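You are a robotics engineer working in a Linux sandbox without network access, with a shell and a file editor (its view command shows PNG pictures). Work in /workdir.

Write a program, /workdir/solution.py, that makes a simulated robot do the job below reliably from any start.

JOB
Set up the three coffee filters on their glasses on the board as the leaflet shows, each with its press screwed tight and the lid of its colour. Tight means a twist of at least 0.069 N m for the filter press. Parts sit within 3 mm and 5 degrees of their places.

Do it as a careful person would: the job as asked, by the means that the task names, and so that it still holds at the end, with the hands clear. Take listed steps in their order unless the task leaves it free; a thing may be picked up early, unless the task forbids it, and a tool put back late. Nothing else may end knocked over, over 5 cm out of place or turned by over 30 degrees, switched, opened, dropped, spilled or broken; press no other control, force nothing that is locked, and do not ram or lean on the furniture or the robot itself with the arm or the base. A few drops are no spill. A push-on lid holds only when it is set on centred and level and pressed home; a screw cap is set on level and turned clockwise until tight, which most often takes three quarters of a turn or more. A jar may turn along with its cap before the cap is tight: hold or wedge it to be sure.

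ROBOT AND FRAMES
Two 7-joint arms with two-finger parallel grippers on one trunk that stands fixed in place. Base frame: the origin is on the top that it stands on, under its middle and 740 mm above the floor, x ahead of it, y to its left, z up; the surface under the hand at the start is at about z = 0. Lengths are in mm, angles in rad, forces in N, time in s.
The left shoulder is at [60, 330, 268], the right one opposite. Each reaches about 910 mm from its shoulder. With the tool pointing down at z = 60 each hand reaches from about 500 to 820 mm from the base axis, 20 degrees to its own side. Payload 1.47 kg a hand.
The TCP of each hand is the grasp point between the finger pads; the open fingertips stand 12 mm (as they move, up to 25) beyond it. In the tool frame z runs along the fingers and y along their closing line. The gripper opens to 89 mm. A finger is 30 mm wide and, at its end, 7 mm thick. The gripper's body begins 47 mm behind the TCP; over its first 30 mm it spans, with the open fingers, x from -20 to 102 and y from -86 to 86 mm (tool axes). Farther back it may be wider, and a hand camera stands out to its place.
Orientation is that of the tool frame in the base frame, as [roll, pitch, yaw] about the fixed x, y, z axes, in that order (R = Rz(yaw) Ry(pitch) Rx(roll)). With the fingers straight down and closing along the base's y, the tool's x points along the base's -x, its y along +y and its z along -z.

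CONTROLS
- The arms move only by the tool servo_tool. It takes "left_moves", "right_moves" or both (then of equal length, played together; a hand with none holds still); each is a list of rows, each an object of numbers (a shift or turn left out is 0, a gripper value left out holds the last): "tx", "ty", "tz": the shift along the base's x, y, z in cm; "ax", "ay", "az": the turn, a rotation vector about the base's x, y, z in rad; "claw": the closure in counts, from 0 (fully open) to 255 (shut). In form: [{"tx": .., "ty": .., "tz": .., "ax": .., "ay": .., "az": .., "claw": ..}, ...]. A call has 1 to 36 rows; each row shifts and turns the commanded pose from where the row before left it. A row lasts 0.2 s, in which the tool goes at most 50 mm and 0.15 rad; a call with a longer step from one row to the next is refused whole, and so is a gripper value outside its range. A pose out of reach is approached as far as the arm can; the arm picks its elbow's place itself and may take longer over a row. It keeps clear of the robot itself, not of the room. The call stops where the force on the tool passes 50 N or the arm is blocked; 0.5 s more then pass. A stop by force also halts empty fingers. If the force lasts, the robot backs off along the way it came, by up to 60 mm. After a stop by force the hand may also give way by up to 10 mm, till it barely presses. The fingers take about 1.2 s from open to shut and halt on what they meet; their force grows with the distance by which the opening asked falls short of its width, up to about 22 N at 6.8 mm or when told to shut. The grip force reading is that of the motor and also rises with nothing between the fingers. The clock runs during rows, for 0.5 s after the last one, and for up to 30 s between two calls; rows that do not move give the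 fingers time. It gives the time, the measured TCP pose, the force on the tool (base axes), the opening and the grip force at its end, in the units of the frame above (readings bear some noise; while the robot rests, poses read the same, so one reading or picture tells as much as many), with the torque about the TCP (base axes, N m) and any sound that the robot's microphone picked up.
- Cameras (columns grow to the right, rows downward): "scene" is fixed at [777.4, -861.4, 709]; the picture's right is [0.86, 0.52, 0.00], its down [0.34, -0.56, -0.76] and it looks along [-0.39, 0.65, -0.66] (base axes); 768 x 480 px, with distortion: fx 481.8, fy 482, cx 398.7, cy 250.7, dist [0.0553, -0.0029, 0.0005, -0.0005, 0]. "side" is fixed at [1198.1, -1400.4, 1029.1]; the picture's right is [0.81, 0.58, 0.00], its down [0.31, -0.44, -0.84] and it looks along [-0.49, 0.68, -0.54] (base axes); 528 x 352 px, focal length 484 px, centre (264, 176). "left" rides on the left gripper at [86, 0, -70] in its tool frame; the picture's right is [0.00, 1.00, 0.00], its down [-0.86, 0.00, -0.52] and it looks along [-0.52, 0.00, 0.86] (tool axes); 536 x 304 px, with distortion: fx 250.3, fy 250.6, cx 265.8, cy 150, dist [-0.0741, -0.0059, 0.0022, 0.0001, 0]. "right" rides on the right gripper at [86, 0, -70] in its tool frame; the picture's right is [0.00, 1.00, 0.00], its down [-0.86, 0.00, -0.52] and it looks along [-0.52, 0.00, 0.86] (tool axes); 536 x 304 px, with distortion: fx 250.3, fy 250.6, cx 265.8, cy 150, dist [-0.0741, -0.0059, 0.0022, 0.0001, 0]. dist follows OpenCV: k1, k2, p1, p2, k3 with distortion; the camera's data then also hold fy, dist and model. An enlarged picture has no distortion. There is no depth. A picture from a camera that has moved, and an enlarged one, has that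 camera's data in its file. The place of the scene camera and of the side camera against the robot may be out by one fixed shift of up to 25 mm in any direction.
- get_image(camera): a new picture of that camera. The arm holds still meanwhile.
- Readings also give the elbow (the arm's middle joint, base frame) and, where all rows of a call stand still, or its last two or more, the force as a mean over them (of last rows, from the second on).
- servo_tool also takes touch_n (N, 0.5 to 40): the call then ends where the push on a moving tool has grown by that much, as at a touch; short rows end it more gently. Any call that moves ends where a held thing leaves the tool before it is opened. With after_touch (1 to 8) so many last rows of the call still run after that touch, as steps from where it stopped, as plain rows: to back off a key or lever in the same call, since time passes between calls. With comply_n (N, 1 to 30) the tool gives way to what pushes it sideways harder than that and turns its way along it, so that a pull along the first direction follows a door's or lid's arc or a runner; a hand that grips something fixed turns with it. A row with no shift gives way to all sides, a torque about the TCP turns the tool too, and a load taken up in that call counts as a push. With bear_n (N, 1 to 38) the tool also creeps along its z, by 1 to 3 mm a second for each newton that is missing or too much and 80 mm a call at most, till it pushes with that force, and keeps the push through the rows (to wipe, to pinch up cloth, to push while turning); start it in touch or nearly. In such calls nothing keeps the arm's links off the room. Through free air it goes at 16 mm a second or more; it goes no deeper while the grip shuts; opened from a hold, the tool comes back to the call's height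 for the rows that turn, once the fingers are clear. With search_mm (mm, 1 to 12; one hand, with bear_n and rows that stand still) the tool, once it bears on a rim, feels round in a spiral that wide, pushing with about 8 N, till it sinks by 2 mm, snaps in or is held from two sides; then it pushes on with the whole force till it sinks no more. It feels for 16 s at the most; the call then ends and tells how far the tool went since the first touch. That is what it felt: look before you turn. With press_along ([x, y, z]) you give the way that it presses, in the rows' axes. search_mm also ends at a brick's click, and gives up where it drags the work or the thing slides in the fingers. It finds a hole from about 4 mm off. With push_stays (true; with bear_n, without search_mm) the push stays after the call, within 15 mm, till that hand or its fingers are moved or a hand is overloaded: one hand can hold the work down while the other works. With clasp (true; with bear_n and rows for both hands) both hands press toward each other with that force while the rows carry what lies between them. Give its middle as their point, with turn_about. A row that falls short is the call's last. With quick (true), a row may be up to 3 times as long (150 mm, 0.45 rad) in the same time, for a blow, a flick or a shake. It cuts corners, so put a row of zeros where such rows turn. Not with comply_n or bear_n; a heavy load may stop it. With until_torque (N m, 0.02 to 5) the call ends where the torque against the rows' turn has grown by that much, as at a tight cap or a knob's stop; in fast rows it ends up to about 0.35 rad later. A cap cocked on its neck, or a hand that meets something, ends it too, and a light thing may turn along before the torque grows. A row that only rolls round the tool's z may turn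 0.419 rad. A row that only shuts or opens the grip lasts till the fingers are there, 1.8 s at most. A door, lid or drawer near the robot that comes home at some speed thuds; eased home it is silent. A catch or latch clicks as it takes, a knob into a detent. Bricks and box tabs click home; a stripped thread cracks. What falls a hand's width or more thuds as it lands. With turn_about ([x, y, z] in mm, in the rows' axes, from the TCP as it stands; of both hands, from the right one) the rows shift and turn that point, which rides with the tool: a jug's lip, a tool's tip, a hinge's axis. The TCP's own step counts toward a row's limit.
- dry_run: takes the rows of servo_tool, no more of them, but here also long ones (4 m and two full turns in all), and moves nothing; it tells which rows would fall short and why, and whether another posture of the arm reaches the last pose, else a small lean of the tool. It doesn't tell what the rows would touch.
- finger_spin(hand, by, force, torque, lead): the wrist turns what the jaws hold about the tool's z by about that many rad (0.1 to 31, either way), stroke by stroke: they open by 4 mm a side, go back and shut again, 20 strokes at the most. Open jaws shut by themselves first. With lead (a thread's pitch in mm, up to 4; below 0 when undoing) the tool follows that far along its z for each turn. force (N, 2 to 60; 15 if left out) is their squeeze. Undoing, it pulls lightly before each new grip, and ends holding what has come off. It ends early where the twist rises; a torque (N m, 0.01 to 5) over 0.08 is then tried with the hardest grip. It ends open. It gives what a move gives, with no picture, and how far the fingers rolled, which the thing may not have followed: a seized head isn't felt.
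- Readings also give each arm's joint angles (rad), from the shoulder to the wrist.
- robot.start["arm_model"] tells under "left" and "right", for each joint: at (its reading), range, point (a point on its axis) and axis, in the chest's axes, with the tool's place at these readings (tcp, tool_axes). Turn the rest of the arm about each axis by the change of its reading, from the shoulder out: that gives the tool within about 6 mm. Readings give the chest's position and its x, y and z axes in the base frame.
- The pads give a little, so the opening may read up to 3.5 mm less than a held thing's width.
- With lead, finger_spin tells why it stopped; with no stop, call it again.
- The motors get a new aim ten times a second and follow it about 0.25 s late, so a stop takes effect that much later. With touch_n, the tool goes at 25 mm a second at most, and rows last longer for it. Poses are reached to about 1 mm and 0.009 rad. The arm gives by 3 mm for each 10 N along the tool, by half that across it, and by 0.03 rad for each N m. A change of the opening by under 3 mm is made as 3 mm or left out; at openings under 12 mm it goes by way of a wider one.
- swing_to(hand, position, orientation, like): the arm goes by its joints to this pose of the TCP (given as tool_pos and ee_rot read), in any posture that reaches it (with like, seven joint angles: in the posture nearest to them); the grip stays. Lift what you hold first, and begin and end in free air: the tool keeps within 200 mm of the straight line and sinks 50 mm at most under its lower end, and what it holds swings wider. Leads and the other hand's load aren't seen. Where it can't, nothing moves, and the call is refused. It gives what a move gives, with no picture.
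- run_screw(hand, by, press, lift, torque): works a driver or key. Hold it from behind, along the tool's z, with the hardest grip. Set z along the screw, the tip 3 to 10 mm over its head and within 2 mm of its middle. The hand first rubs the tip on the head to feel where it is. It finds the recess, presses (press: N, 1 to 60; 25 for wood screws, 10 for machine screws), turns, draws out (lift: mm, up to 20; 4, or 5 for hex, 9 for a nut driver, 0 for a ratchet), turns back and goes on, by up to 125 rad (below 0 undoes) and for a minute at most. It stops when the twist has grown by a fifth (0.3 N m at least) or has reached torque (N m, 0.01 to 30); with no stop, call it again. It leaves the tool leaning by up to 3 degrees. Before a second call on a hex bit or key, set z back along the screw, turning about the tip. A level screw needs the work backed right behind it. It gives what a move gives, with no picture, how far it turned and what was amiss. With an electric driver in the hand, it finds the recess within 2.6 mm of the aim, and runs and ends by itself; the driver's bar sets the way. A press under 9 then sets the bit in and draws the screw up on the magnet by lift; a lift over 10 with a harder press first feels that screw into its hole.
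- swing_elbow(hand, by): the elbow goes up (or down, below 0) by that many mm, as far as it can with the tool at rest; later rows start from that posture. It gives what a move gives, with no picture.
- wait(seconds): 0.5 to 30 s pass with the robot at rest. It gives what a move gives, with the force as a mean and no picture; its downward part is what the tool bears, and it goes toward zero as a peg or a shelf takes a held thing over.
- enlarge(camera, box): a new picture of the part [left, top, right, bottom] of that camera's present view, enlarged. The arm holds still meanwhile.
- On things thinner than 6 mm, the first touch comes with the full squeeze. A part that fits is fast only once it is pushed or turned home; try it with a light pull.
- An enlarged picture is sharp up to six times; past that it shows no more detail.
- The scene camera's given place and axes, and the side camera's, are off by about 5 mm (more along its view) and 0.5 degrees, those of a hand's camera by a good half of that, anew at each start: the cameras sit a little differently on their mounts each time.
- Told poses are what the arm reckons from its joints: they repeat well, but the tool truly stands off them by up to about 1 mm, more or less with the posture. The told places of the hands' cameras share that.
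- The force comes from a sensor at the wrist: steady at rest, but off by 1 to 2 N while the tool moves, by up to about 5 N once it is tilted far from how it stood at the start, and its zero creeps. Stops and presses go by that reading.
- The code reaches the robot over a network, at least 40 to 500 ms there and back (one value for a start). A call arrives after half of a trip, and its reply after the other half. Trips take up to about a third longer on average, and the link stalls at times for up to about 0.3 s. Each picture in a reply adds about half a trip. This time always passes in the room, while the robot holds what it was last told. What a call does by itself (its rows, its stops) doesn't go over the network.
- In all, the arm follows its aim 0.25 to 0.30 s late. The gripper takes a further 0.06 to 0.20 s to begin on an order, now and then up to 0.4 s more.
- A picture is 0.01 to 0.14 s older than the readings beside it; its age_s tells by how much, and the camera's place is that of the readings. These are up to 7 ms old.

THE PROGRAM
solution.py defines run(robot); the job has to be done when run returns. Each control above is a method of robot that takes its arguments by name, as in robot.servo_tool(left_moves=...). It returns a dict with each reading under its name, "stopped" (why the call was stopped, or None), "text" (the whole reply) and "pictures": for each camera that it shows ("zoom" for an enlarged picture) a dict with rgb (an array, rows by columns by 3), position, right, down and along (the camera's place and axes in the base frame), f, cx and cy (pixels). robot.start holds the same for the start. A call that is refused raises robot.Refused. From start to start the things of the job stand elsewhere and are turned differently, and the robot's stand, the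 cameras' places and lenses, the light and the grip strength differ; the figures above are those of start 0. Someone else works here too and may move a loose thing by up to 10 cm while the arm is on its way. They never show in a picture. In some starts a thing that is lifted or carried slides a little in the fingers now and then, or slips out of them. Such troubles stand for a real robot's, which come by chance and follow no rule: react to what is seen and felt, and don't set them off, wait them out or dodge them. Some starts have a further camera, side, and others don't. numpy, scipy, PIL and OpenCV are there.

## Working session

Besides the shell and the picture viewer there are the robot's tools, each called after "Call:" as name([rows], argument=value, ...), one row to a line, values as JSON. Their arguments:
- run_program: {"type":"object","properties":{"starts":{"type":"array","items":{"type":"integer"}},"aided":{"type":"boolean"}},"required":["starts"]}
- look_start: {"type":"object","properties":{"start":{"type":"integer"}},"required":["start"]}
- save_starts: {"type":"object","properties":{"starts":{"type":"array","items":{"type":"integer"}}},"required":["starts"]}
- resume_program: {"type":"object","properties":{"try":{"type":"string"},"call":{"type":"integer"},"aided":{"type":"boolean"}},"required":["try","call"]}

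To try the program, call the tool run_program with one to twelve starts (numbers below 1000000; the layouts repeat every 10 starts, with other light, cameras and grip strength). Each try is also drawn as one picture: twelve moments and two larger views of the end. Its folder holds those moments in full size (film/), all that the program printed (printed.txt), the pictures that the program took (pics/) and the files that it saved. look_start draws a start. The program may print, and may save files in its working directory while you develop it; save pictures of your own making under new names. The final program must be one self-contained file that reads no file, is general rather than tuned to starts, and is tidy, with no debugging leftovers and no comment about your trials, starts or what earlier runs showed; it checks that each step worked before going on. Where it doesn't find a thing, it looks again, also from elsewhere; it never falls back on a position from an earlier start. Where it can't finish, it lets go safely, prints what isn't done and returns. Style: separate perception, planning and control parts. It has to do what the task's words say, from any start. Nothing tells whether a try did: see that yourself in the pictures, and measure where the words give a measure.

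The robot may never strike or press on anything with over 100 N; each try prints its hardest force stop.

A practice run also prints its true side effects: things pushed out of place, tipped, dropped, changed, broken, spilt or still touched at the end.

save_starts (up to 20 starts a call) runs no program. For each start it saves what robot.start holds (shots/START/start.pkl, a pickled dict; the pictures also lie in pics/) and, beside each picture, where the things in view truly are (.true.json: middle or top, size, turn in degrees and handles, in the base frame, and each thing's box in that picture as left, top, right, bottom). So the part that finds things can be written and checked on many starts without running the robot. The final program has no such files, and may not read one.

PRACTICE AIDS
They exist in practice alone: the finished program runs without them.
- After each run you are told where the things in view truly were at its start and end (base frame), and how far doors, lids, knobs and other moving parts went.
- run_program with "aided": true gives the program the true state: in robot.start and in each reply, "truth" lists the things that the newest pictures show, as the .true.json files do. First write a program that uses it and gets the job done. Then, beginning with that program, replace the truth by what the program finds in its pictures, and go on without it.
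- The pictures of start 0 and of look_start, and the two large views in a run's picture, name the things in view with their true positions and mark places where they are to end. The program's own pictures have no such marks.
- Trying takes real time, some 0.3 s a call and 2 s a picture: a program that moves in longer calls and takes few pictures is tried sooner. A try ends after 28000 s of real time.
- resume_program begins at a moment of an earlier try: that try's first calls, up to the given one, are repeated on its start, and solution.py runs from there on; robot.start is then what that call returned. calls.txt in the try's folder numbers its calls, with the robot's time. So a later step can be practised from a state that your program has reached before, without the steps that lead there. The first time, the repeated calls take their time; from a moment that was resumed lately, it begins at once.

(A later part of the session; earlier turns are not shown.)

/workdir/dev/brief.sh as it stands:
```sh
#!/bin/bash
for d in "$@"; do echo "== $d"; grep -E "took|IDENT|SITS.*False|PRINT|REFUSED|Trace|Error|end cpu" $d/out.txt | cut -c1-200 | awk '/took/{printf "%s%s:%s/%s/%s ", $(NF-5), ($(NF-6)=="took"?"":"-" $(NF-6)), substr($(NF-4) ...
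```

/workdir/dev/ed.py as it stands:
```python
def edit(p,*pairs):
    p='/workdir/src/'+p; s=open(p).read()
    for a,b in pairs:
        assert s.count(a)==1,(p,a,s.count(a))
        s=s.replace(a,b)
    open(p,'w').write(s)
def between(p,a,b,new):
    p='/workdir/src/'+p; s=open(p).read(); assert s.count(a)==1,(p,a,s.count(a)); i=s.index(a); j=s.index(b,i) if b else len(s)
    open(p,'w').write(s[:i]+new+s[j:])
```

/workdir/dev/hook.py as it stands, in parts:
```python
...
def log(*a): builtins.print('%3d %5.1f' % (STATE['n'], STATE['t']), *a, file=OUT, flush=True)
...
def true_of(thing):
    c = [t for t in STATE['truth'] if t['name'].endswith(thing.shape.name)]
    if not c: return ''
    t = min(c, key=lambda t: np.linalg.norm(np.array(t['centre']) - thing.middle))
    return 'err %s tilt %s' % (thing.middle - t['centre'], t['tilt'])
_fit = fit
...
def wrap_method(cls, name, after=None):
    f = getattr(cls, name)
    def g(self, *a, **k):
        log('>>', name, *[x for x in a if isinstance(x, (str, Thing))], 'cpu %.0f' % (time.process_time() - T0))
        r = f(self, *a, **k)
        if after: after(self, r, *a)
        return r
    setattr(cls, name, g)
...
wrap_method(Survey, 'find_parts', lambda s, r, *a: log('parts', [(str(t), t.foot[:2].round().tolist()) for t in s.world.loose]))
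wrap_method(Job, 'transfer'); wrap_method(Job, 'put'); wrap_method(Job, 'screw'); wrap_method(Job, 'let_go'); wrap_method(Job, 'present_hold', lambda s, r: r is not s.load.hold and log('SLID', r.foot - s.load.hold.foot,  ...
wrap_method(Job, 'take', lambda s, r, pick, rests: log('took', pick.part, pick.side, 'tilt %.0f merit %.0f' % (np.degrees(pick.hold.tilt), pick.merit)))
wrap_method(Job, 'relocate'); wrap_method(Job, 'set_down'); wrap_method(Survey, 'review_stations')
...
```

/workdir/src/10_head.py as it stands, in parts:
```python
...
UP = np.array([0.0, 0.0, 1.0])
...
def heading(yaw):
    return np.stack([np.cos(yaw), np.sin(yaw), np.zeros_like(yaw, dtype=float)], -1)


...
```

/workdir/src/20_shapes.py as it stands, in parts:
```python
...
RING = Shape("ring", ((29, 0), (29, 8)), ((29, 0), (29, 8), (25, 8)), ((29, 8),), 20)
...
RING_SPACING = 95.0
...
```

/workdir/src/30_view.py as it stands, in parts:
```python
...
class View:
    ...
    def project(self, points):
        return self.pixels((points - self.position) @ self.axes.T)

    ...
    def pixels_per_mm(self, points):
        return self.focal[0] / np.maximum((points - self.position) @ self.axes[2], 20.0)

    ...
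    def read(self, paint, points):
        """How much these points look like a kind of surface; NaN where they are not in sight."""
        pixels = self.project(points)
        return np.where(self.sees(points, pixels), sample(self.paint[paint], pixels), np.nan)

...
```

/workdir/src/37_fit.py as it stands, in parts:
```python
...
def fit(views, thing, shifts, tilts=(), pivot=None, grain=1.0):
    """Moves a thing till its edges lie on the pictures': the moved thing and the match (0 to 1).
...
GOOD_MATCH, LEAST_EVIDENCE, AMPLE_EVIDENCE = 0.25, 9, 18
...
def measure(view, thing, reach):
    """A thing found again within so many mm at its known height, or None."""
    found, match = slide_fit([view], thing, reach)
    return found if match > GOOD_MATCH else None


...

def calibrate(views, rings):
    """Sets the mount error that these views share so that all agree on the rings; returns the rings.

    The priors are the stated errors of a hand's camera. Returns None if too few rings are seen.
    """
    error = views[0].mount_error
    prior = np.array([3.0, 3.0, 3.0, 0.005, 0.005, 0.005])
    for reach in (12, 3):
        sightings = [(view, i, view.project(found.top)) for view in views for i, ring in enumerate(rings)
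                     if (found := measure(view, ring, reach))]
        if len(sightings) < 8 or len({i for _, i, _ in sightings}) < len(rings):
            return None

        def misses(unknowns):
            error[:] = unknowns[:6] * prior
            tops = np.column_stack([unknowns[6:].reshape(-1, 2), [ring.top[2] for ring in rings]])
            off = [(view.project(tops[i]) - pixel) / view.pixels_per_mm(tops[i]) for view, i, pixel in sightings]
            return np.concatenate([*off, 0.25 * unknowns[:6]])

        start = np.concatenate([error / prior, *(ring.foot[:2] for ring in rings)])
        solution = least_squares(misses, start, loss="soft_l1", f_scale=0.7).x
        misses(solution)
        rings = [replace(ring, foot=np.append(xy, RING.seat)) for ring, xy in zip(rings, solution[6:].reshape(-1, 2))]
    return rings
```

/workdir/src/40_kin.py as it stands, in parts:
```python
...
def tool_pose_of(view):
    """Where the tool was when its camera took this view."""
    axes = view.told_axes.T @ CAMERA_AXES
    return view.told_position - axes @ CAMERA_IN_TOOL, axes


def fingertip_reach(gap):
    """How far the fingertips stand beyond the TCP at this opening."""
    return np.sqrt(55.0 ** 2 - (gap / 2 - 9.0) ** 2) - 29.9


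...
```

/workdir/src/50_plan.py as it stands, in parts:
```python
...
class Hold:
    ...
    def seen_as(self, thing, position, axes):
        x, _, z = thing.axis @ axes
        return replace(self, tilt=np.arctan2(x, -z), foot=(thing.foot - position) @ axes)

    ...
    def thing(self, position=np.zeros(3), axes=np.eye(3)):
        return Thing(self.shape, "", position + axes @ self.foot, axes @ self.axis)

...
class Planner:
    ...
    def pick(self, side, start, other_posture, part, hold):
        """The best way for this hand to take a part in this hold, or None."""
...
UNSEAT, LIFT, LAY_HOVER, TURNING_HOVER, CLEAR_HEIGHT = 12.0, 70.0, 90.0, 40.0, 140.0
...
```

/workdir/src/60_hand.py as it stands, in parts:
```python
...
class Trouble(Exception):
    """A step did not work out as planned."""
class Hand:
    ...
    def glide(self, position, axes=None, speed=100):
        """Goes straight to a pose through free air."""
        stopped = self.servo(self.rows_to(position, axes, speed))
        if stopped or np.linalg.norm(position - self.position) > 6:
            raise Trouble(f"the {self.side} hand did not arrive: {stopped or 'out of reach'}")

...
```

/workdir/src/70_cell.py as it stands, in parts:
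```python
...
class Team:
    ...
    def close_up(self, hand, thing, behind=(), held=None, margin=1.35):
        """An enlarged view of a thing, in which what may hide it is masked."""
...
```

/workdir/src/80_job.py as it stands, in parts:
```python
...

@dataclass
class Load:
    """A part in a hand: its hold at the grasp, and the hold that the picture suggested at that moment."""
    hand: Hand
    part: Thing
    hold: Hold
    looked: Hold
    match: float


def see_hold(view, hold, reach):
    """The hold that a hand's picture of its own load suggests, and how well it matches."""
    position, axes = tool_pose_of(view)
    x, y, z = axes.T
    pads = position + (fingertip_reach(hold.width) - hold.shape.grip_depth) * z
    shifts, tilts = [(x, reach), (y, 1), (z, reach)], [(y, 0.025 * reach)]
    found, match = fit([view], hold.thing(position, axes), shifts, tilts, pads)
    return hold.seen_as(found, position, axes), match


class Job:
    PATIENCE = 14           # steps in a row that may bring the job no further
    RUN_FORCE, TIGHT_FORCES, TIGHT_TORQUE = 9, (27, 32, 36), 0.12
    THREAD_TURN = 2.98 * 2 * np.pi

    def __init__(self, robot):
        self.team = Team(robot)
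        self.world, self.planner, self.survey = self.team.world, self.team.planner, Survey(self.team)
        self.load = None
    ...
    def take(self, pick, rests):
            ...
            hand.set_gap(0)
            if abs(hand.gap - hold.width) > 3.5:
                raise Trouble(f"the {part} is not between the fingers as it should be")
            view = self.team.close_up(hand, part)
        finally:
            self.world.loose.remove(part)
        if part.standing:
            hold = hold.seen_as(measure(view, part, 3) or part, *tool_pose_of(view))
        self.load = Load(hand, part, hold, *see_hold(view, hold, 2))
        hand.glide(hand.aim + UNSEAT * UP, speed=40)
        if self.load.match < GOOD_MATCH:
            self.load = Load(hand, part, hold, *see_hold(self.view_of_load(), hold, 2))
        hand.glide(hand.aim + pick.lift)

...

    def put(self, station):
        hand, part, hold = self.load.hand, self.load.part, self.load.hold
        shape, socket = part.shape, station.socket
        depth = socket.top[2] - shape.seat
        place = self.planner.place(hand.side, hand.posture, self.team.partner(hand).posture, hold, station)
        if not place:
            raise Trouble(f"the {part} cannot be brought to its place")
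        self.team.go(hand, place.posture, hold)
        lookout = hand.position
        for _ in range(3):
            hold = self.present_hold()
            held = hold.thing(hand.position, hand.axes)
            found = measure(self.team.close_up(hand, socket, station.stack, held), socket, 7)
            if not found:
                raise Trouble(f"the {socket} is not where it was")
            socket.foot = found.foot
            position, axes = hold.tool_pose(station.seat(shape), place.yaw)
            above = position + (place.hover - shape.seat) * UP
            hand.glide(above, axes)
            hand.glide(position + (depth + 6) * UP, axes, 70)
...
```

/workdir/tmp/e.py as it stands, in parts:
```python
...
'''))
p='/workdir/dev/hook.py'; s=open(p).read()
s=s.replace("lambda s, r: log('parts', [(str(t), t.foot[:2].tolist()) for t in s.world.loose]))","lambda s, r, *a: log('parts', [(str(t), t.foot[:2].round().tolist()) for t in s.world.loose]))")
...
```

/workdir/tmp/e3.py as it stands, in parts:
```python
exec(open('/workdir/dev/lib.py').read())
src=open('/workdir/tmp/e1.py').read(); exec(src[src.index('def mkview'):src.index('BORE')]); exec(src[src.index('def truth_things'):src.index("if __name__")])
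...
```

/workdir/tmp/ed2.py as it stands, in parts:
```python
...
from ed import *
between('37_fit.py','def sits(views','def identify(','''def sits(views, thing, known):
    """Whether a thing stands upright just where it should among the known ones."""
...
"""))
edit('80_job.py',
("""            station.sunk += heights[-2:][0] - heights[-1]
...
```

```bash
cd /workdir && cat > tmp/ed3.py <<'EOF'
import sys; sys.path.insert(0,'/workdir/dev')
from ed import *
between('37_fit.py','def calibrate(',None,'''def calibrate(views, rings):
    """Sets the mount error that these views share so that all agree on the row of rings; returns the rings.

    The priors are the stated errors of a hand's camera. Returns None if too few rings are seen.
    """
    def feet(x, y, yaw):
        return np.array([x, y, RING.seat]) + RING_SPACING * np.outer((-1, 0, 1), heading(yaw))

    def misses(unknowns):
        error[:] = unknowns[:6] * prior
        tops = feet(*unknowns[6:]) + RING.height * UP
        off = [(view.project(tops[i]) - pixel) / view.pixels_per_mm(tops[i]) for view, i, pixel in sightings]
        return np.concatenate([*off, 0.25 * unknowns[:6]])

    error, prior = views[0].mount_error, np.array([3.0, 3.0, 5.0, 0.005, 0.005, 0.005])
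    for reach in (12, 3):
        sightings = [(view, i, view.project(found.top)) for view in views for i, ring in enumerate(rings)
                     if (found := measure(view, ring, reach))]
        if len(sightings) < 8 or len({i for _, i, _ in sightings}) < len(rings):
            return None
        start = [*error / prior, *rings[1].foot[:2], np.arctan2(*(rings[2].foot - rings[0].foot)[1::-1])]
        solution = least_squares(misses, start, loss="soft_l1", f_scale=0.7).x
        error[:] = solution[:6] * prior
        rings = [replace(ring, foot=foot) for ring, foot in zip(rings, feet(*solution[6:]))]
    return rings


''')
between('80_job.py','@dataclass\nclass Load','class Job','''@dataclass
class Load:
    hand: Hand
    part: Thing
    hold: Hold


def see_hold(view, hold, doubt):
    """The hold that a hand's picture of its own load shows, or None.

    One picture tells depth and tilt poorly, so a slide, and then any other move, must raise the match by doubt.
    """
    position, axes = tool_pose_of(view)
    x, y, z = axes.T
    pads = position + (fingertip_reach(hold.width) - hold.shape.grip_depth) * z
    held, match = fit([view], hold.thing(position, axes), [(y, 1)])
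    for shifts, tilts in (([(UP, 24)], []), ([(x, 10), (z, 10)], [(y, 0.25)])):
        moved, its_match = fit([view], held, shifts + [(y, 1)], tilts, pads)
        if its_match > match + doubt:
            held, match = moved, its_match
    return hold.seen_as(held, position, axes) if match > GOOD_MATCH else None


''')
between('80_job.py','        self.load = Load(hand, part, hold, *see_hold(view, hold, 2))\n        hand.glide(hand.aim + UNSEAT','    def put(','''        self.load = Load(hand, part, hold)
        hand.glide(hand.aim + UNSEAT * UP, speed=40)
        hand.glide(hand.aim + pick.lift)

    def present_hold(self, doubt):
        """How the part sits in the fingers now; it may have slid since the grasp."""
        load = self.load
        hand, hold = load.hand, load.hold
        if abs(hand.gap - hold.width) > 4:
            raise Trouble(f"the {load.part} has slipped out")
        seen = see_hold(self.team.close_up(hand, hold.thing(hand.position, hand.axes)), hold, doubt)
        if not seen:
            raise Trouble(f"the {load.part} cannot be made out in the fingers")
        load.hold = seen
        return seen

''')
edit('80_job.py',("""        for _ in range(3):
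            hold = self.present_hold()
""","""        for doubt in (0.13, 0.06, 0.0):
            hold = self.present_hold(doubt)
"""))
s=open('/workdir/dev/hook.py').read()
s=s.replace("wrap_method(Job, 'present_hold', lambda s, r: r is not s.load.hold and log('SLID', r.foot - s.load.hold.foot, np.degrees(r.tilt - s.load.hold.tilt)))","""
_see = see_hold
def see_hold(view, hold, doubt):
    STATE['quiet'] = True; r = _see(view, hold, doubt); STATE['quiet'] = False
    if r:
        p, a = tool_pose_of(view); th = r.thing(p, a); d = r.foot - hold.foot
        log('SLID' if np.abs(d[::2]).max() > 0.05 else 'held', hold.shape.name, d, '%.1f' % np.degrees(r.tilt - hold.tilt), 'm %.2f' % _fit([view], th, [(a[:, 1], 0)])[1], true_of(th))
    return r""").replace("wrap_method(Job, 'let_go'); \n","wrap_method(Job, 'let_go')\n")
open('/workdir/dev/hook.py','w').write(s)
EOF
python3 tmp/ed3.py && sed -i 's/took|IDENT|SITS.\*False/took|IDENT|SLID|SITS.*False/' dev/brief.sh && ./build.sh && tail -c 200 src/37_fit.py | cat -A | tail -4
```

```text
2412 solution.py
        rings = [replace(ring, foot=foot) for ring, foot in zip(rings, feet(*solution[6:]))]$
    return rings$
$
$
```

Call:
run_program(starts=[30,31,32,33,34,35,36,37,38,39], aided=true)

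```text
start 30: the program ran to its end; ended at 667 s after 497 calls; force stops 0; side effects: none; picture: runs/035_start30/film.png
truly, at the start (base frame, mm): serving board middle [343.0, -243.0, 14.0], turned -39.0 degrees; small glass middle [334.0, -62.0, 38.0], turned -46.0 degrees; red filter cup middle [615.0, -369.0, 27.0], turned -44.0 degrees; red filter lid middle [98.0, -123.0, 21.0], turned -18.0 degrees; small glass middle [193.0, 40.0, 38.0], turned -50.0 degrees; gold filter cup middle [725.0, -391.0, 27.0], turned -50.0 degrees; gold filter lid middle [194.0, -82.0, 21.0], turned -32.0 degrees; small glass middle [270.0, 103.0, 38.0], turned -34.0 degrees; blue filter cup middle [550.0, -270.0, 27.0], turned -38.0 degrees; blue filter lid middle [83.0, 114.0, 21.0], turned -40.0 degrees; filter press middle [441.0, -436.0, 23.0], turned -26.0 degrees; filter press middle [545.0, -510.0, 23.0], turned -36.0 degrees; filter press middle [628.0, -530.0, 23.0], turned -14.0 degrees; leaflet middle [588.0, -34.0, 133.0], turned -34.0 degrees
truly, at the end (base frame, mm): serving board middle [343.0, -243.0, 14.0], turned -39.0 degrees; small glass middle [418.0, -304.0, 58.0], turned 178.0 degrees; red filter cup middle [269.0, -184.0, 116.0], turned 111.0 degrees; red filter lid middle [268.0, -184.0, 158.0], turned -18.0 degrees; small glass middle [343.0, -243.0, 58.0], turned 163.0 degrees; gold filter cup middle [344.0, -243.0, 116.0], turned 82.0 degrees; gold filter lid middle [344.0, -243.0, 158.0], turned -176.0 degrees; small glass middle [268.0, -183.0, 58.0], turned -111.0 degrees; blue filter cup middle [419.0, -303.0, 116.0], turned 23.0 degrees; blue filter lid middle [419.0, -303.0, 158.0], turned -88.0 degrees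; filter press middle [269.0, -184.0, 134.0], turned 23.0 degrees; filter press middle [344.0, -243.0, 134.0], turned 98.0 degrees; filter press middle [419.0, -303.0, 134.0], turned -105.0 degrees
t=667 The three filters are set up.

start 31: the program ran to its end; ended at 835 s after 555 calls; force stops 0; side effects: none; picture: runs/035_start31/film.png
truly, at the start (base frame, mm): serving board middle [401.0, 47.0, 14.0], turned 173.0 degrees; small glass middle [556.0, -150.0, 38.0], turned -170.0 degrees; red filter cup middle [96.0, -85.0, 27.0], turned 176.0 degrees; red filter lid middle [626.0, -58.0, 21.0], turned 178.0 degrees; small glass middle [684.0, -164.0, 38.0], turned 147.0 degrees; gold filter cup middle [-24.0, -125.0, 27.0], turned 155.0 degrees; gold filter lid middle [647.0, 70.0, 21.0], turned 178.0 degrees; small glass middle [809.0, -166.0, 38.0], turned -179.0 degrees; blue filter cup middle [261.0, -132.0, 27.0], turned 148.0 degrees; blue filter lid middle [769.0, 29.0, 21.0], turned -171.0 degrees; filter press middle [173.0, 74.0, 23.0], turned 157.0 degrees; filter press middle [113.0, -1.0, 23.0], turned -142.0 degrees; filter press middle [89.0, 69.0, 23.0], turned 174.0 degrees; leaflet middle [515.0, -332.0, 133.0], turned -178.0 degrees
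truly, at the end (base frame, mm): serving board middle [401.0, 47.0, 14.0], turned 173.0 degrees; small glass middle [305.0, 60.0, 58.0], turned -53.0 degrees; red filter cup middle [495.0, 35.0, 116.0], turned -45.0 degrees; red filter lid middle [494.0, 35.0, 158.0], turned -170.0 degrees; small glass middle [401.0, 46.0, 58.0], turned -156.0 degrees; gold filter cup middle [400.0, 46.0, 116.0], turned 98.0 degrees; gold filter lid middle [400.0, 47.0, 158.0], turned -170.0 degrees; small glass middle [494.0, 35.0, 58.0], turned 130.0 degrees; blue filter cup middle [305.0, 60.0, 116.0], turned -110.0 degrees; blue filter lid middle [305.0, 60.0, 158.0], turned 42.0 degrees; filter press middle [400.0, 46.0, 134.0], turned 146.0 degrees; filter press middle [495.0, 35.0, 134.0], turned 113.0 degrees; filter press middle [305.0, 60.0, 134.0], turned 144.0 degrees; leaflet middle [515.0, -332.0, 133.0], turned -178.0 degrees
t=208 Setback: the left hand did not arrive: stopped in row 4 (left hand): the held thing left the tool; the commanded pose is now the measured one
t=835 The three filters are set up.

start 32: the program ran to its end; ended at 890 s after 562 calls; force stops 0; side effects: none; picture: runs/035_start32/film.png
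truly, at the start (base frame, mm): serving board middle [383.0, -20.0, 14.0], turned -180.0 degrees; small glass middle [604.0, -128.0, 38.0], turned 174.0 degrees; red filter cup middle [140.0, -189.0, 27.0], turned -151.0 degrees; red filter lid middle [661.0, 105.0, 21.0], turned -162.0 degrees; small glass middle [709.0, -105.0, 38.0], turned 174.0 degrees; gold filter cup middle [5.0, -155.0, 27.0], turned -147.0 degrees; gold filter lid middle [667.0, -1.0, 21.0], turned 152.0 degrees; small glass middle [798.0, -125.0, 38.0], turned -143.0 degrees; blue filter cup middle [129.0, -86.0, 27.0], turned 157.0 degrees; blue filter lid middle [815.0, 63.0, 21.0], turned 173.0 degrees; filter press middle [178.0, 2.0, 23.0], turned -151.0 degrees; filter press middle [146.0, 122.0, 23.0], turned 174.0 degrees; filter press middle [17.0, 117.0, 23.0], turned -166.0 degrees; leaflet middle [507.0, -324.0, 133.0], turned -165.0 degrees
truly, at the end (base frame, mm): serving board middle [383.0, -20.0, 14.0], turned -180.0 degrees; small glass middle [288.0, -22.0, 58.0], turned -140.0 degrees; red filter cup middle [478.0, -20.0, 116.0], turned -79.0 degrees; red filter lid middle [478.0, -20.0, 158.0], turned -138.0 degrees; small glass middle [383.0, -19.0, 58.0], turned -140.0 degrees; gold filter cup middle [383.0, -19.0, 116.0], turned 169.0 degrees; gold filter lid middle [383.0, -19.0, 158.0], turned -173.0 degrees; small glass middle [477.0, -20.0, 58.0], turned 179.0 degrees; blue filter cup middle [288.0, -22.0, 116.0], turned -170.0 degrees; blue filter lid middle [288.0, -22.0, 158.0], turned 41.0 degrees; filter press middle [478.0, -20.0, 134.0], turned -100.0 degrees; filter press middle [383.0, -19.0, 134.0], turned 157.0 degrees; filter press middle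 [288.0, -22.0, 134.0], turned 168.0 degrees; leaflet middle [507.0, -324.0, 133.0], turned -165.0 degrees
t=89 Setback: things on the table have moved
t=890 The three filters are set up.

start 33: the program ran to its end; ended at 1291 s after 631 calls; force stops 0; side effects: none; picture: runs/035_start33/film.png
truly, at the start (base frame, mm): serving board middle [454.0, 26.0, 14.0], turned 174.0 degrees; small glass middle [606.0, -101.0, 38.0], turned 174.0 degrees; red filter cup middle [219.0, -132.0, 27.0], turned -170.0 degrees; red filter lid middle [763.0, 180.0, 21.0], turned 153.0 degrees; small glass middle [712.0, -55.0, 38.0], turned -165.0 degrees; gold filter cup middle [97.0, -76.0, 27.0], turned -175.0 degrees; gold filter lid middle [703.0, 48.0, 21.0], turned 157.0 degrees; small glass middle [857.0, -19.0, 38.0], turned -166.0 degrees; blue filter cup middle [346.0, -145.0, 27.0], turned -180.0 degrees; blue filter lid middle [833.0, 77.0, 21.0], turned -170.0 degrees; filter press middle [237.0, -26.0, 23.0], turned 168.0 degrees; filter press middle [245.0, 68.0, 23.0], turned -163.0 degrees; filter press middle [25.0, 133.0, 23.0], turned 173.0 degrees; leaflet middle [501.0, -334.0, 133.0], turned -180.0 degrees
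truly, at the end (base frame, mm): serving board middle [454.0, 26.0, 14.0], turned 174.0 degrees; small glass middle [453.0, 26.0, 58.0], turned -126.0 degrees; red filter cup middle [219.0, -132.0, 27.0], turned -170.0 degrees; red filter lid middle [763.0, 180.0, 21.0], turned 153.0 degrees; small glass middle [548.0, 16.0, 58.0], turned -69.0 degrees; gold filter cup middle [97.0, -76.0, 27.0], turned -175.0 degrees; gold filter lid middle [703.0, 48.0, 21.0], turned 157.0 degrees; small glass middle [919.0, 32.0, 38.0], turned -155.0 degrees; blue filter cup middle [346.0, -145.0, 27.0], turned -180.0 degrees; blue filter lid middle [591.0, 189.0, 21.0], turned 114.0 degrees; filter press middle [237.0, -26.0, 23.0], turned 168.0 degrees; filter press middle [245.0, 68.0, 23.0], turned -163.0 degrees; filter press middle [25.0, 133.0, 23.0], turned 173.0 degrees; leaflet middle [501.0, -334.0, 133.0], turned -180.0 degrees
t=103 Setback: the glass is not where it was
t=290 Setback: the glass cannot be reached
t=395 Setback: the glass cannot be reached
t=457 Setback: the glass cannot be reached
t=570 Setback: the glass cannot be reached
t=612 Setback: the glass cannot be reached
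t=658 Setback: the glass cannot be reached
t=750 Setback: the glass cannot be reached
t=945 Setback: the glass cannot be reached
t=1056 Setback: the glass cannot be reached
t=1108 Setback: the glass cannot be reached
t=1166 Setback: the glass cannot be reached
t=1237 Setback: the glass cannot be reached
t=1281 Setback: the glass cannot be reached
t=1291 Not done: the cup of the red filter; the press of the red filter; the lid of the red filter; the cup of the gold filter; the press of the gold filter; the lid of the gold filter; the glass of the blue filter; the cup of the blue filter; the press of the blue filter; the lid of the blue filter; tightening the press of the red filter; tightening the press of the gold filter; tightening the press of the blue filter

start 34: the program ran to its end; ended at 876 s after 599 calls; force stops 0; side effects: none; picture: runs/035_start34/film.png
truly, at the start (base frame, mm): serving board middle [382.0, 43.0, 14.0], turned -175.0 degrees; small glass middle [607.0, -169.0, 38.0], turned 163.0 degrees; red filter cup middle [137.0, -159.0, 27.0], turned -177.0 degrees; red filter lid middle [735.0, 99.0, 21.0], turned 164.0 degrees; small glass middle [698.0, -180.0, 38.0], turned -168.0 degrees; gold filter cup middle [26.0, -129.0, 27.0], turned 162.0 degrees; gold filter lid middle [625.0, -11.0, 21.0], turned -164.0 degrees; small glass middle [726.0, -85.0, 38.0], turned -167.0 degrees; blue filter cup middle [285.0, -92.0, 27.0], turned -171.0 degrees; blue filter lid middle [751.0, -2.0, 21.0], turned -155.0 degrees; filter press middle [165.0, 1.0, 23.0], turned -161.0 degrees; filter press middle [83.0, -27.0, 23.0], turned 170.0 degrees; filter press middle [70.0, 126.0, 23.0], turned -163.0 degrees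; leaflet middle [387.0, -338.0, 133.0], turned -174.0 degrees
truly, at the end (base frame, mm): serving board middle [382.0, 43.0, 14.0], turned -175.0 degrees; small glass middle [287.0, 33.0, 58.0], turned -175.0 degrees; red filter cup middle [476.0, 49.0, 116.0], turned 20.0 degrees; red filter lid middle [476.0, 48.0, 158.0], turned -124.0 degrees; small glass middle [382.0, 41.0, 58.0], turned -133.0 degrees; gold filter cup middle [382.0, 40.0, 116.0], turned -122.0 degrees; gold filter lid middle [382.0, 40.0, 158.0], turned -92.0 degrees; small glass middle [476.0, 50.0, 58.0], turned 155.0 degrees; blue filter cup middle [287.0, 33.0, 116.0], turned -104.0 degrees; blue filter lid middle [287.0, 33.0, 158.0], turned 61.0 degrees; filter press middle [476.0, 49.0, 134.0], turned -47.0 degrees; filter press middle [382.0, 40.0, 134.0], turned 132.0 degrees; leaflet middle [387.0, -338.0, 133.0], turned -174.0 degrees
t=144 Setback: the right arm was stopped: stopped (right hand): the held thing left the tool; the commanded pose is now the measured one
t=436 Setback: the press does not sit in its place
t=876 The three filters are set up.

start 35: the program ran to its end; ended at 822 s after 561 calls; force stops 0; side effects: none; picture: runs/035_start35/film.png
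truly, at the start (base frame, mm): serving board middle [396.0, -35.0, 14.0], turned -155.0 degrees; small glass middle [612.0, -95.0, 38.0], turned -164.0 degrees; red filter cup middle [178.0, -162.0, 27.0], turned -172.0 degrees; red filter lid middle [741.0, 103.0, 21.0], turned -169.0 degrees; small glass middle [712.0, -62.0, 38.0], turned 163.0 degrees; gold filter cup middle [14.0, -208.0, 27.0], turned -178.0 degrees; gold filter lid middle [495.0, 140.0, 21.0], turned -158.0 degrees; small glass middle [812.0, -84.0, 38.0], turned -171.0 degrees; blue filter cup middle [181.0, -54.0, 27.0], turned 173.0 degrees; blue filter lid middle [828.0, 71.0, 21.0], turned 148.0 degrees; filter press middle [200.0, 62.0, 23.0], turned 173.0 degrees; filter press middle [97.0, -7.0, 23.0], turned 148.0 degrees; filter press middle [-3.0, -110.0, 23.0], turned -142.0 degrees; leaflet middle [439.0, -325.0, 133.0], turned -178.0 degrees
truly, at the end (base frame, mm): serving board middle [396.0, -35.0, 14.0], turned -155.0 degrees; small glass middle [311.0, -75.0, 58.0], turned -120.0 degrees; red filter cup middle [484.0, 6.0, 116.0], turned -73.0 degrees; red filter lid middle [483.0, 6.0, 158.0], turned 106.0 degrees; small glass middle [397.0, -34.0, 58.0], turned -93.0 degrees; gold filter cup middle [397.0, -33.0, 116.0], turned -166.0 degrees; gold filter lid middle [398.0, -34.0, 158.0], turned 154.0 degrees; small glass middle [484.0, 6.0, 58.0], turned 137.0 degrees; blue filter cup middle [312.0, -74.0, 116.0], turned 150.0 degrees; blue filter lid middle [312.0, -74.0, 158.0], turned 16.0 degrees; filter press middle [484.0, 6.0, 134.0], turned 93.0 degrees; filter press middle [312.0, -74.0, 134.0], turned 92.0 degrees; filter press middle [397.0, -33.0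, 134.0], turned 148.0 degrees; leaflet middle [439.0, -325.0, 133.0], turned -178.0 degrees
t=107 Setback: the glass is not where it was
t=822 The three filters are set up.

start 36: the program ran to its end; ended at 651 s after 481 calls; force stops 0; side effects: none; picture: runs/035_start36/film.png
truly, at the start (base frame, mm): serving board middle [292.0, 297.0, 14.0], turned -150.0 degrees; small glass middle [492.0, 388.0, 38.0], turned -141.0 degrees; red filter cup middle [112.0, 27.0, 27.0], turned -134.0 degrees; red filter lid middle [355.0, 525.0, 21.0], turned -145.0 degrees; small glass middle [617.0, 372.0, 38.0], turned -156.0 degrees; gold filter cup middle [121.0, -113.0, 27.0], turned -146.0 degrees; gold filter lid middle [436.0, 447.0, 21.0], turned -116.0 degrees; small glass middle [650.0, 497.0, 38.0], turned -163.0 degrees; blue filter cup middle [214.0, 59.0, 27.0], turned -154.0 degrees; blue filter lid middle [582.0, 590.0, 21.0], turned -150.0 degrees; filter press middle [136.0, 160.0, 23.0], turned -151.0 degrees; filter press middle [22.0, 160.0, 23.0], turned -143.0 degrees; filter press middle [79.0, -49.0, 23.0], turned -125.0 degrees; leaflet middle [436.0, 61.0, 133.0], turned -135.0 degrees
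truly, at the end (base frame, mm): serving board middle [292.0, 297.0, 14.0], turned -150.0 degrees; small glass middle [209.0, 249.0, 58.0], turned -47.0 degrees; red filter cup middle [375.0, 344.0, 116.0], turned 133.0 degrees; red filter lid middle [375.0, 343.0, 158.0], turned 179.0 degrees; small glass middle [292.0, 296.0, 58.0], turned 10.0 degrees; gold filter cup middle [292.0, 296.0, 116.0], turned -109.0 degrees; gold filter lid middle [292.0, 295.0, 158.0], turned -140.0 degrees; small glass middle [374.0, 344.0, 58.0], turned -177.0 degrees; blue filter cup middle [209.0, 248.0, 116.0], turned 41.0 degrees; blue filter lid middle [208.0, 247.0, 158.0], turned 150.0 degrees; filter press middle [292.0, 296.0, 134.0], turned -149.0 degrees; filter press middle [209.0, 248.0, 134.0], turned 162.0 degrees; filter press middle [375.0, 344.0, 134.0], turned 11.0 degrees
t=651 The three filters are set up.

start 37: the program ran to its end; ended at 822 s after 548 calls; force stops 0; side effects: none; picture: runs/035_start37/film.png
truly, at the start (base frame, mm): serving board middle [359.0, 198.0, 14.0], turned -134.0 degrees; small glass middle [550.0, 303.0, 38.0], turned -157.0 degrees; red filter cup middle [219.0, -84.0, 27.0], turned -141.0 degrees; red filter lid middle [485.0, 472.0, 21.0], turned -154.0 degrees; small glass middle [613.0, 367.0, 38.0], turned -151.0 degrees; gold filter cup middle [102.0, -153.0, 27.0], turned -150.0 degrees; gold filter lid middle [320.0, 372.0, 21.0], turned -111.0 degrees; small glass middle [757.0, 384.0, 38.0], turned -163.0 degrees; blue filter cup middle [255.0, 0.0, 27.0], turned -135.0 degrees; blue filter lid middle [631.0, 487.0, 21.0], turned -154.0 degrees; filter press middle [154.0, 118.0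, 23.0], turned -99.0 degrees; filter press middle [182.0, 41.0, 23.0], turned -114.0 degrees; filter press middle [136.0, -12.0, 23.0], turned -109.0 degrees; leaflet middle [576.0, 49.0, 133.0], turned -146.0 degrees
truly, at the end (base frame, mm): serving board middle [359.0, 198.0, 14.0], turned -134.0 degrees; small glass middle [294.0, 131.0, 58.0], turned -112.0 degrees; red filter cup middle [426.0, 266.0, 116.0], turned 140.0 degrees; red filter lid middle [427.0, 266.0, 158.0], turned 169.0 degrees; small glass middle [360.0, 198.0, 58.0], turned -93.0 degrees; gold filter cup middle [360.0, 198.0, 116.0], turned -131.0 degrees; gold filter lid middle [361.0, 198.0, 158.0], turned 129.0 degrees; small glass middle [426.0, 267.0, 58.0], turned -104.0 degrees; blue filter cup middle [294.0, 131.0, 116.0], turned -122.0 degrees; blue filter lid middle [294.0, 132.0, 158.0], turned 110.0 degrees; filter press middle [294.0, 131.0, 134.0], turned -155.0 degrees; filter press middle [360.0, 198.0, 134.0], turned 178.0 degrees; filter press middle [426.0, 266.0, 134.0], turned -91.0 degrees
t=87 Setback: things on the table have moved
t=822 The three filters are set up.

start 38: the program ran to its end; ended at 693 s after 493 calls; force stops 0; side effects: none; picture: runs/035_start38/film.png
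truly, at the start (base frame, mm): serving board middle [381.0, 205.0, 14.0], turned -156.0 degrees; small glass middle [571.0, 308.0, 38.0], turned -130.0 degrees; red filter cup middle [191.0, -62.0, 27.0], turned -123.0 degrees; red filter lid middle [498.0, 514.0, 21.0], turned -109.0 degrees; small glass middle [621.0, 383.0, 38.0], turned -147.0 degrees; gold filter cup middle [144.0, -145.0, 27.0], turned -121.0 degrees; gold filter lid middle [507.0, 394.0, 21.0], turned -125.0 degrees; small glass middle [716.0, 449.0, 38.0], turned -124.0 degrees; blue filter cup middle [369.0, -54.0, 27.0], turned -163.0 degrees; blue filter lid middle [605.0, 511.0, 21.0], turned -134.0 degrees; filter press middle [171.0, 115.0, 23.0], turned -157.0 degrees; filter press middle [120.0, 61.0, 23.0], turned -111.0 degrees; filter press middle [46.0, -98.0, 23.0], turned -140.0 degrees; leaflet middle [647.0, 63.0, 133.0], turned -132.0 degrees
truly, at the end (base frame, mm): serving board middle [381.0, 205.0, 14.0], turned -156.0 degrees; small glass middle [295.0, 166.0, 58.0], turned 179.0 degrees; red filter cup middle [470.0, 243.0, 116.0], turned 28.0 degrees; red filter lid middle [471.0, 243.0, 158.0], turned -85.0 degrees; small glass middle [382.0, 204.0, 58.0], turned 166.0 degrees; gold filter cup middle [382.0, 204.0, 116.0], turned -70.0 degrees; gold filter lid middle [383.0, 204.0, 158.0], turned 139.0 degrees; small glass middle [470.0, 243.0, 58.0], turned -162.0 degrees; blue filter cup middle [295.0, 167.0, 116.0], turned -158.0 degrees; blue filter lid middle [296.0, 167.0, 158.0], turned 154.0 degrees; filter press middle [382.0, 204.0, 134.0], turned -174.0 degrees; filter press middle [470.0, 243.0, 134.0], turned -134.0 degrees; filter press middle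 [295.0, 167.0, 134.0], turned -72.0 degrees
t=693 The three filters are set up.

start 39: the program ran to its end; ended at 753 s after 549 calls; force stops 0; side effects: none; picture: runs/035_start39/film.png
truly, at the start (base frame, mm): serving board middle [332.0, -185.0, 14.0], turned -82.0 degrees; small glass middle [459.0, -69.0, 38.0], turned -110.0 degrees; red filter cup middle [433.0, -512.0, 27.0], turned -91.0 degrees; red filter lid middle [172.0, 123.0, 21.0], turned -74.0 degrees; small glass middle [468.0, 104.0, 38.0], turned -85.0 degrees; gold filter cup middle [457.0, -595.0, 27.0], turned -93.0 degrees; gold filter lid middle [195.0, -75.0, 21.0], turned -118.0 degrees; small glass middle [490.0, 196.0, 38.0], turned -58.0 degrees; blue filter cup middle [457.0, -426.0, 27.0], turned -68.0 degrees; blue filter lid middle [314.0, 229.0, 21.0], turned -57.0 degrees; filter press middle [340.0, -439.0, 23.0], turned -75.0 degrees; filter press middle [169.0, -502.0, 23.0], turned -112.0 degrees; filter press middle [301.0, -530.0, 23.0], turned -75.0 degrees; leaflet middle [636.0, -188.0, 133.0], turned -87.0 degrees
truly, at the end (base frame, mm): serving board middle [332.0, -185.0, 14.0], turned -82.0 degrees; small glass middle [320.0, -92.0, 58.0], turned -47.0 degrees; red filter cup middle [321.0, -93.0, 116.0], turned -162.0 degrees; red filter lid middle [321.0, -94.0, 158.0], turned -86.0 degrees; small glass middle [334.0, -186.0, 58.0], turned -8.0 degrees; gold filter cup middle [334.0, -186.0, 116.0], turned 21.0 degrees; gold filter lid middle [334.0, -187.0, 158.0], turned 122.0 degrees; small glass middle [346.0, -281.0, 58.0], turned 23.0 degrees; blue filter cup middle [346.0, -282.0, 116.0], turned 22.0 degrees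; blue filter lid middle [347.0, -282.0, 158.0], turned 99.0 degrees; filter press middle [334.0, -186.0, 134.0], turned 25.0 degrees; filter press middle [346.0, -282.0, 134.0], turned -118.0 degrees; filter press middle [321.0, -93.0, 134.0], turned 38.0 degrees
t=205 Setback: things on the table have moved
t=752 The three filters are set up.
```

```bash
cd /workdir && dev/brief.sh runs/035_start3[1345] | cut -c1-230; grep -h "SITS.*lid" runs/035*/out.txt | cut -c1-110 | awk 'NR%3==0'; grep -h "SLID" runs/035_start3[026789]/out.txt | cut -c1-120
```

```text
== runs/035_start31
glass:r/15/19 glass:r/0/21 glass:r/0/22 
145 207.7 PRINT Setback: the left hand did not arrive: stopped in row 4 (left hand): the held thing left the tool; the commanded pose is now the measured one
158 223.2 SITS red cup False [  0.   -3.6 -12.8] lean 17.4 m 0.25 ev -33 err [231.6 166.1  89. ] tilt 0
170 250.7 IDENT ['red cup', 'red lid'] [ 94. -84.  27.] 0 -> red cup lean 0 brg 0 at [ 95.5 -82.8  27. ] m 0.76 ev 79 err [-0.5  1.2  0. ] tilt 0
cup-red:l/15/20 cup-gold:r/42/14 
226 364.5 SLID cup [-10.3   0.3   4.9] 1.4 m 0.68 err [ -3.7   0.6 -11.8] tilt 1
cup-blue:r/0/20 press:r/30/18 press:r/0/21 press:r/0/20 lid-red:r/0/21 lid-gold:r/0/21 lid-blue:l/15/19 
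535 809.3 SLID lid [-0.6  0.1  2.1] 0.0 m 0.78 err [-0.8  0.9  0.3] tilt 0
555 835.3 PRINT The three filters are set up.
555 835.3 end cpu 110
== runs/035_start33
 66 102.7 PRINT Setback: the glass is not where it was
 79 118.6 SITS glass False [-0.   4.9 -1. ] lean 8.2 m 0.39 ev -11 err [-58.9 116.7  19.5] tilt 0
 79 118.6 SITS glass False [ 6.3  3.2 -3.1] lean 11.7 m 0.32 ev -25 err [-153.4  126.5   19.5] tilt 0
 79 118.6 SITS glass False [-5.4  0.4 -6.2] lean 6.1 m 0.33 ev -20 err [-247.8  136.2   19.5] tilt 0
 92 161.3 IDENT ['pale glass', 'pale press'] [924.   32.   37.5] 0 -> glass lean 0 brg 0 at [917.8  31.5  37.5] m 0.47 ev 32 err [-1.2 -0.5 -0.5] tilt 0
glass:r/0/21 glass:r/0/22 lid-blue:l/30/18 
177 290.4 IDENT ['blue lid'] [590.  190.   20.5] 0 -> blue lid lean 0 brg 0 at [589.9 189.8  20.5] m 0.69 ev 38 err [-1.1  0.8 -0.5] tilt 0
177 290.4 PRINT Setback: the glass cannot be reached
201 329.5 IDENT ['pale glass', 'pale press'] [ 328.  -232.    37.5] 0 -> None
214 362.1 IDENT ['pale glass', 'pale press'] [ 680.  -240.    37.5] 0 -> None
220 379.6 IDENT ['pale glass', 'pale press'] [ 572.  -240.    37.5] 0 -> None
224 394.6 PRINT Setback: the glass cannot be reached
246 436.4 IDENT ['pale glass', 'pale press'] [ 64. 136.  23.] 0 -> None
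253 457.3 PRINT Setback: the glass cannot be reached
280 503.0 IDENT ['pale glass', 'pale press'] [ 564.  -240.    37.5] 0 -> None
287 521.9 IDENT ['pale glass', 'pale press'] [ 664.  -228.    37.5] 0 -> None
294 543.9 IDENT ['pale glass', 'pale press'] [ 72. 136.  23.] 0 -> None
303 569.5 PRINT Setback: the glass cannot be reached
325 611.6 PRINT Setback: the glass cannot be reached
348 658.0 PRINT Setback: the glass cannot be reached
375 706.6 IDENT ['pale glass', 'pale press'] [ 312.  -232.    37.5] 0 -> None
381 725.7 IDENT ['pale glass', 'pale press'] [ 512. -228.   23.] 0 -> None
390 750.5 PRINT Setback: the glass cannot be reached
416 794.7 IDENT ['pale glass', 'pale press'] [ 392.  -236.    37.5] 0 -> None
422 812.8 IDENT ['pale glass', 'pale press'] [ 456.  -236.    37.5] 0 -> None
428 829.5 IDENT ['pale glass', 'pale press'] [ 520.  -228.    37.5] 0 -> None
439 857.7 IDENT ['pale glass', 'pale press'] [ 320.  -236.    37.5] 0 -> None
447 878.4 IDENT ['pale glass', 'pale press'] [ 424.  -228.    37.5] 0 -> None
457 905.6 IDENT ['pale glass', 'pale press'] [ 680.  -236.    37.5] 0 -> None
463 924.6 IDENT ['pale glass', 'pale press'] [ 576.  -240.    37.5] 0 -> None
469 944.7 PRINT Setback: the glass cannot be reached
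497 1001.5 IDENT ['pale glass', 'pale press'] [ 428.  -236.    37.5] 0 -> None
503 1018.0 IDENT ['pale glass', 'pale press'] [ 372.  -232.    37.5] 0 -> None
519 1056.1 PRINT Setback: the glass cannot be reached
546 1107.7 PRINT Setback: the glass cannot be reached
569 1146.1 IDENT ['pale glass', 'pale press'] [ 64. 136.  23.] 0 -> None
575 1166.0 PRINT Setback: the glass cannot be reached
602 1224.5 IDENT ['pale glass', 'pale press'] [ 56. 112.  23.] 0 -> None
605 1236.8 PRINT Setback: the glass cannot be reached
628 1281.3 PRINT Setback: the glass cannot be reached
631 1290.7 PRINT Not done: the cup of the red filter; the press of the red filter; the lid of the red filter; the cup of the gold filter; the press of the gold filter; the lid of the gold filter; the 
631 1290.7 end cpu 473
== runs/035_start34
glass:r/15/20 glass:r/0/21 glass:r/0/22 
115 143.9 PRINT Setback: the right arm was stopped: stopped (right hand): the held thing left the tool; the commanded pose is now the measured one
126 153.5 SITS glass False [-1.5  3.5 -6.1] lean 8.5 m 0.35 ev -22 err [-95.3  -7.   -0.5] tilt 0
138 204.9 IDENT ['pale glass', 'pale press'] [ 374.  -120.    37.5] 0 -> glass lean 86 brg -111 at [ 371.7 -123.1   24.6] m 0.62 ev 45 err [-1.3 -1.1  0.6] tilt 86
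glass:r/65/15 
174 264.0 IDENT ['pale glass'] [260.  220.   37.5] 0 -> glass lean 0 brg 0 at [264.6 217.8  37.5] m 0.48 ev 37 err [-0.4 -1.2 -0.5] tilt 0
glass:r/15/20 cup-red:r/-15/18 
217 319.0 SLID cup [-0.7 -0.1 -9.8] 4.2 m 0.72 err [-0.5 -0.6 -0.7] tilt 4
cup-gold:l/15/16 cup-blue:l/0/22 
270 398.0 SLID cup [-1.8  0.1  0.9] 0.8 m 0.70 err [-0.1 -0.6 -1.3] tilt 0
press:l/0/22 
302 436.4 PRINT Setback: the press does not sit in its place
press:l/-15/19 
390 576.0 SLID press [-1.9 -0.1  2.4] -0.1 m 0.61 err [-0.5 -0.1 -1.2] tilt 0
press:l/52/2 lid-red:l/0/20 lid-gold:l/0/21 lid-blue:l/15/19 
599 875.8 PRINT The three filters are set up.
599 875.8 end cpu 120
== runs/035_start35
glass:r/30/18 
 68  88.0 SLID glass [-2.7 -0.9  2.7] 0.5 m 0.59 err [-0.5  0.7 -4. ] tilt 0
 83 106.7 PRINT Setback: the glass is not where it was
 96 120.0 SITS glass False [ 6.3  3.3 -2. ] lean 13.8 m 0.36 ev -21 err [-86.6 -39.9  -0.5] tilt 0
 96 120.0 SITS glass False [-2.6  1.1 -1.4] lean 7.5 m 0.39 ev 0 err [-172.7  -80.1   -0.5] tilt 0
109 160.2 IDENT ['pale glass', 'pale press'] [760.  -20.   37.5] 0 -> glass lean 0 brg 0 at [753.6 -24.4  37.5] m 0.54 ev 43 err [ 0.6  0.6 -0.5] tilt 0
116 170.3 IDENT ['pale glass', 'pale press'] [ 148.  -104.    37.5] 0 -> None
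glass:r/-15/20 glass:r/0/22 cup-red:r/15/18 cup-blue:r/0/21 cup-gold:r/-30/11 
246 364.3 SLID cup [-1.7  0.2  2.3] -0.4 m 0.59 err [ 2.9 -0.1 -1.7] tilt 0
press:r/0/22 press:r/-30/16 
346 529.1 SLID press [-1.4 -0.1  2.6] -1.3 m 0.54 err [ 2.4 -1.9 -1.3] tilt 0
press:r/42/6 lid-red:l/15/19 lid-gold:l/0/22 lid-blue:l/30/18 
561 822.0 PRINT The three filters are set up.
561 822.0 end cpu 136
495 659.6 SITS blue lid True [ 0.7  1.  -1.5] lean 1.3 m 0.56 ev 19 err [-2.2 -0.2 -0.5] tilt 0
553 828.4 SITS blue lid True [-0.6 -1.2  1. ] lean 1.2 m 0.62 ev 15 err [-0.9  1.2 -0.5] tilt 0
560 882.4 SITS blue lid True [ 0.1  0.1 -0.7] lean 0.9 m 0.67 ev 32 err [ 0.1  0.9 -0.5] tilt 0
597 869.0 SITS blue lid True [-2.2 -0.  -2.9] lean 7.3 m 0.58 ev 17 err [ 0.2 -0.8 -0.5] tilt 0
559 814.5 SITS blue lid True [-2.8 -1.9 -4.9] lean 8.7 m 0.62 ev 12 err [-0.2 -0.  -0.5] tilt 0
479 644.1 SITS blue lid True [-0.3 -0.1  0.2] lean 0.9 m 0.63 ev 35 err [ 0.7  0.2 -0.5] tilt 0
546 814.4 SITS blue lid True [-0.1 -0.   1.6] lean 1.2 m 0.67 ev 32 err [ 0.8  0.5 -0.5] tilt 0
491 686.0 SITS blue lid True [-0.4 -0.8  0.8] lean 1.2 m 0.66 ev 33 err [ 0.5  0.4 -0.5] tilt 0
547 744.8 SITS blue lid True [ 0.1 -0.6  0.6] lean 1.0 m 0.65 ev 30 err [-0.5 -0.8 -0.5] tilt 0
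119 158.8 SLID glass [-1.   0.3  1.4] -0.4 m 0.49 err [-1.4 -1.4 -1.3] tilt 0
194 249.9 SLID cup [-1.8 -0.   1.1] 0.8 m 0.70 err [-0.6 -1.  -0.4] tilt 0
124 224.8 SLID glass [-2.7 -0.8  2. ] 0.2 m 0.54 err [-2.4  0.9 -3.3] tilt 0
160 211.9 SLID cup [-1.3  0.   0.4] 1.1 m 0.71 err [-0.3 -0.3 -0.3] tilt 0
344 471.0 SLID press [-1.6 -0.1  2.5] 0.7 m 0.56 err [ 0.   0.8 -0.9] tilt 0
213 319.6 SLID cup [-10.8   0.2  19.6] 4.6 m 0.75 err [0.2 1.2 0.5] tilt 4
 91 121.8 SLID glass [ 2.3 -0.1 -1.7] -2.1 m 0.53 err [ 0.8  1.3 -0.6] tilt 2
138 183.1 SLID cup [-0.  -0.1 -0.7] -0.0 m 0.66 err [ 0.5 -0.1  0.4] tilt 0
212 279.4 SLID press [-0.  -0.1  2. ] -0.0 m 0.53 err [-0.6 -0.6 -0.7] tilt 0
 93 125.0 SLID glass [ 0.  -0.3 -3.9] -0.0 m 0.42 err [ 0.  -1.2 -0.6] tilt 1
205 283.1 SLID cup [-1.1 -0.1 -0.2] 0.0 m 0.74 err [ 0.8 -1.7 -0.3] tilt 1
```

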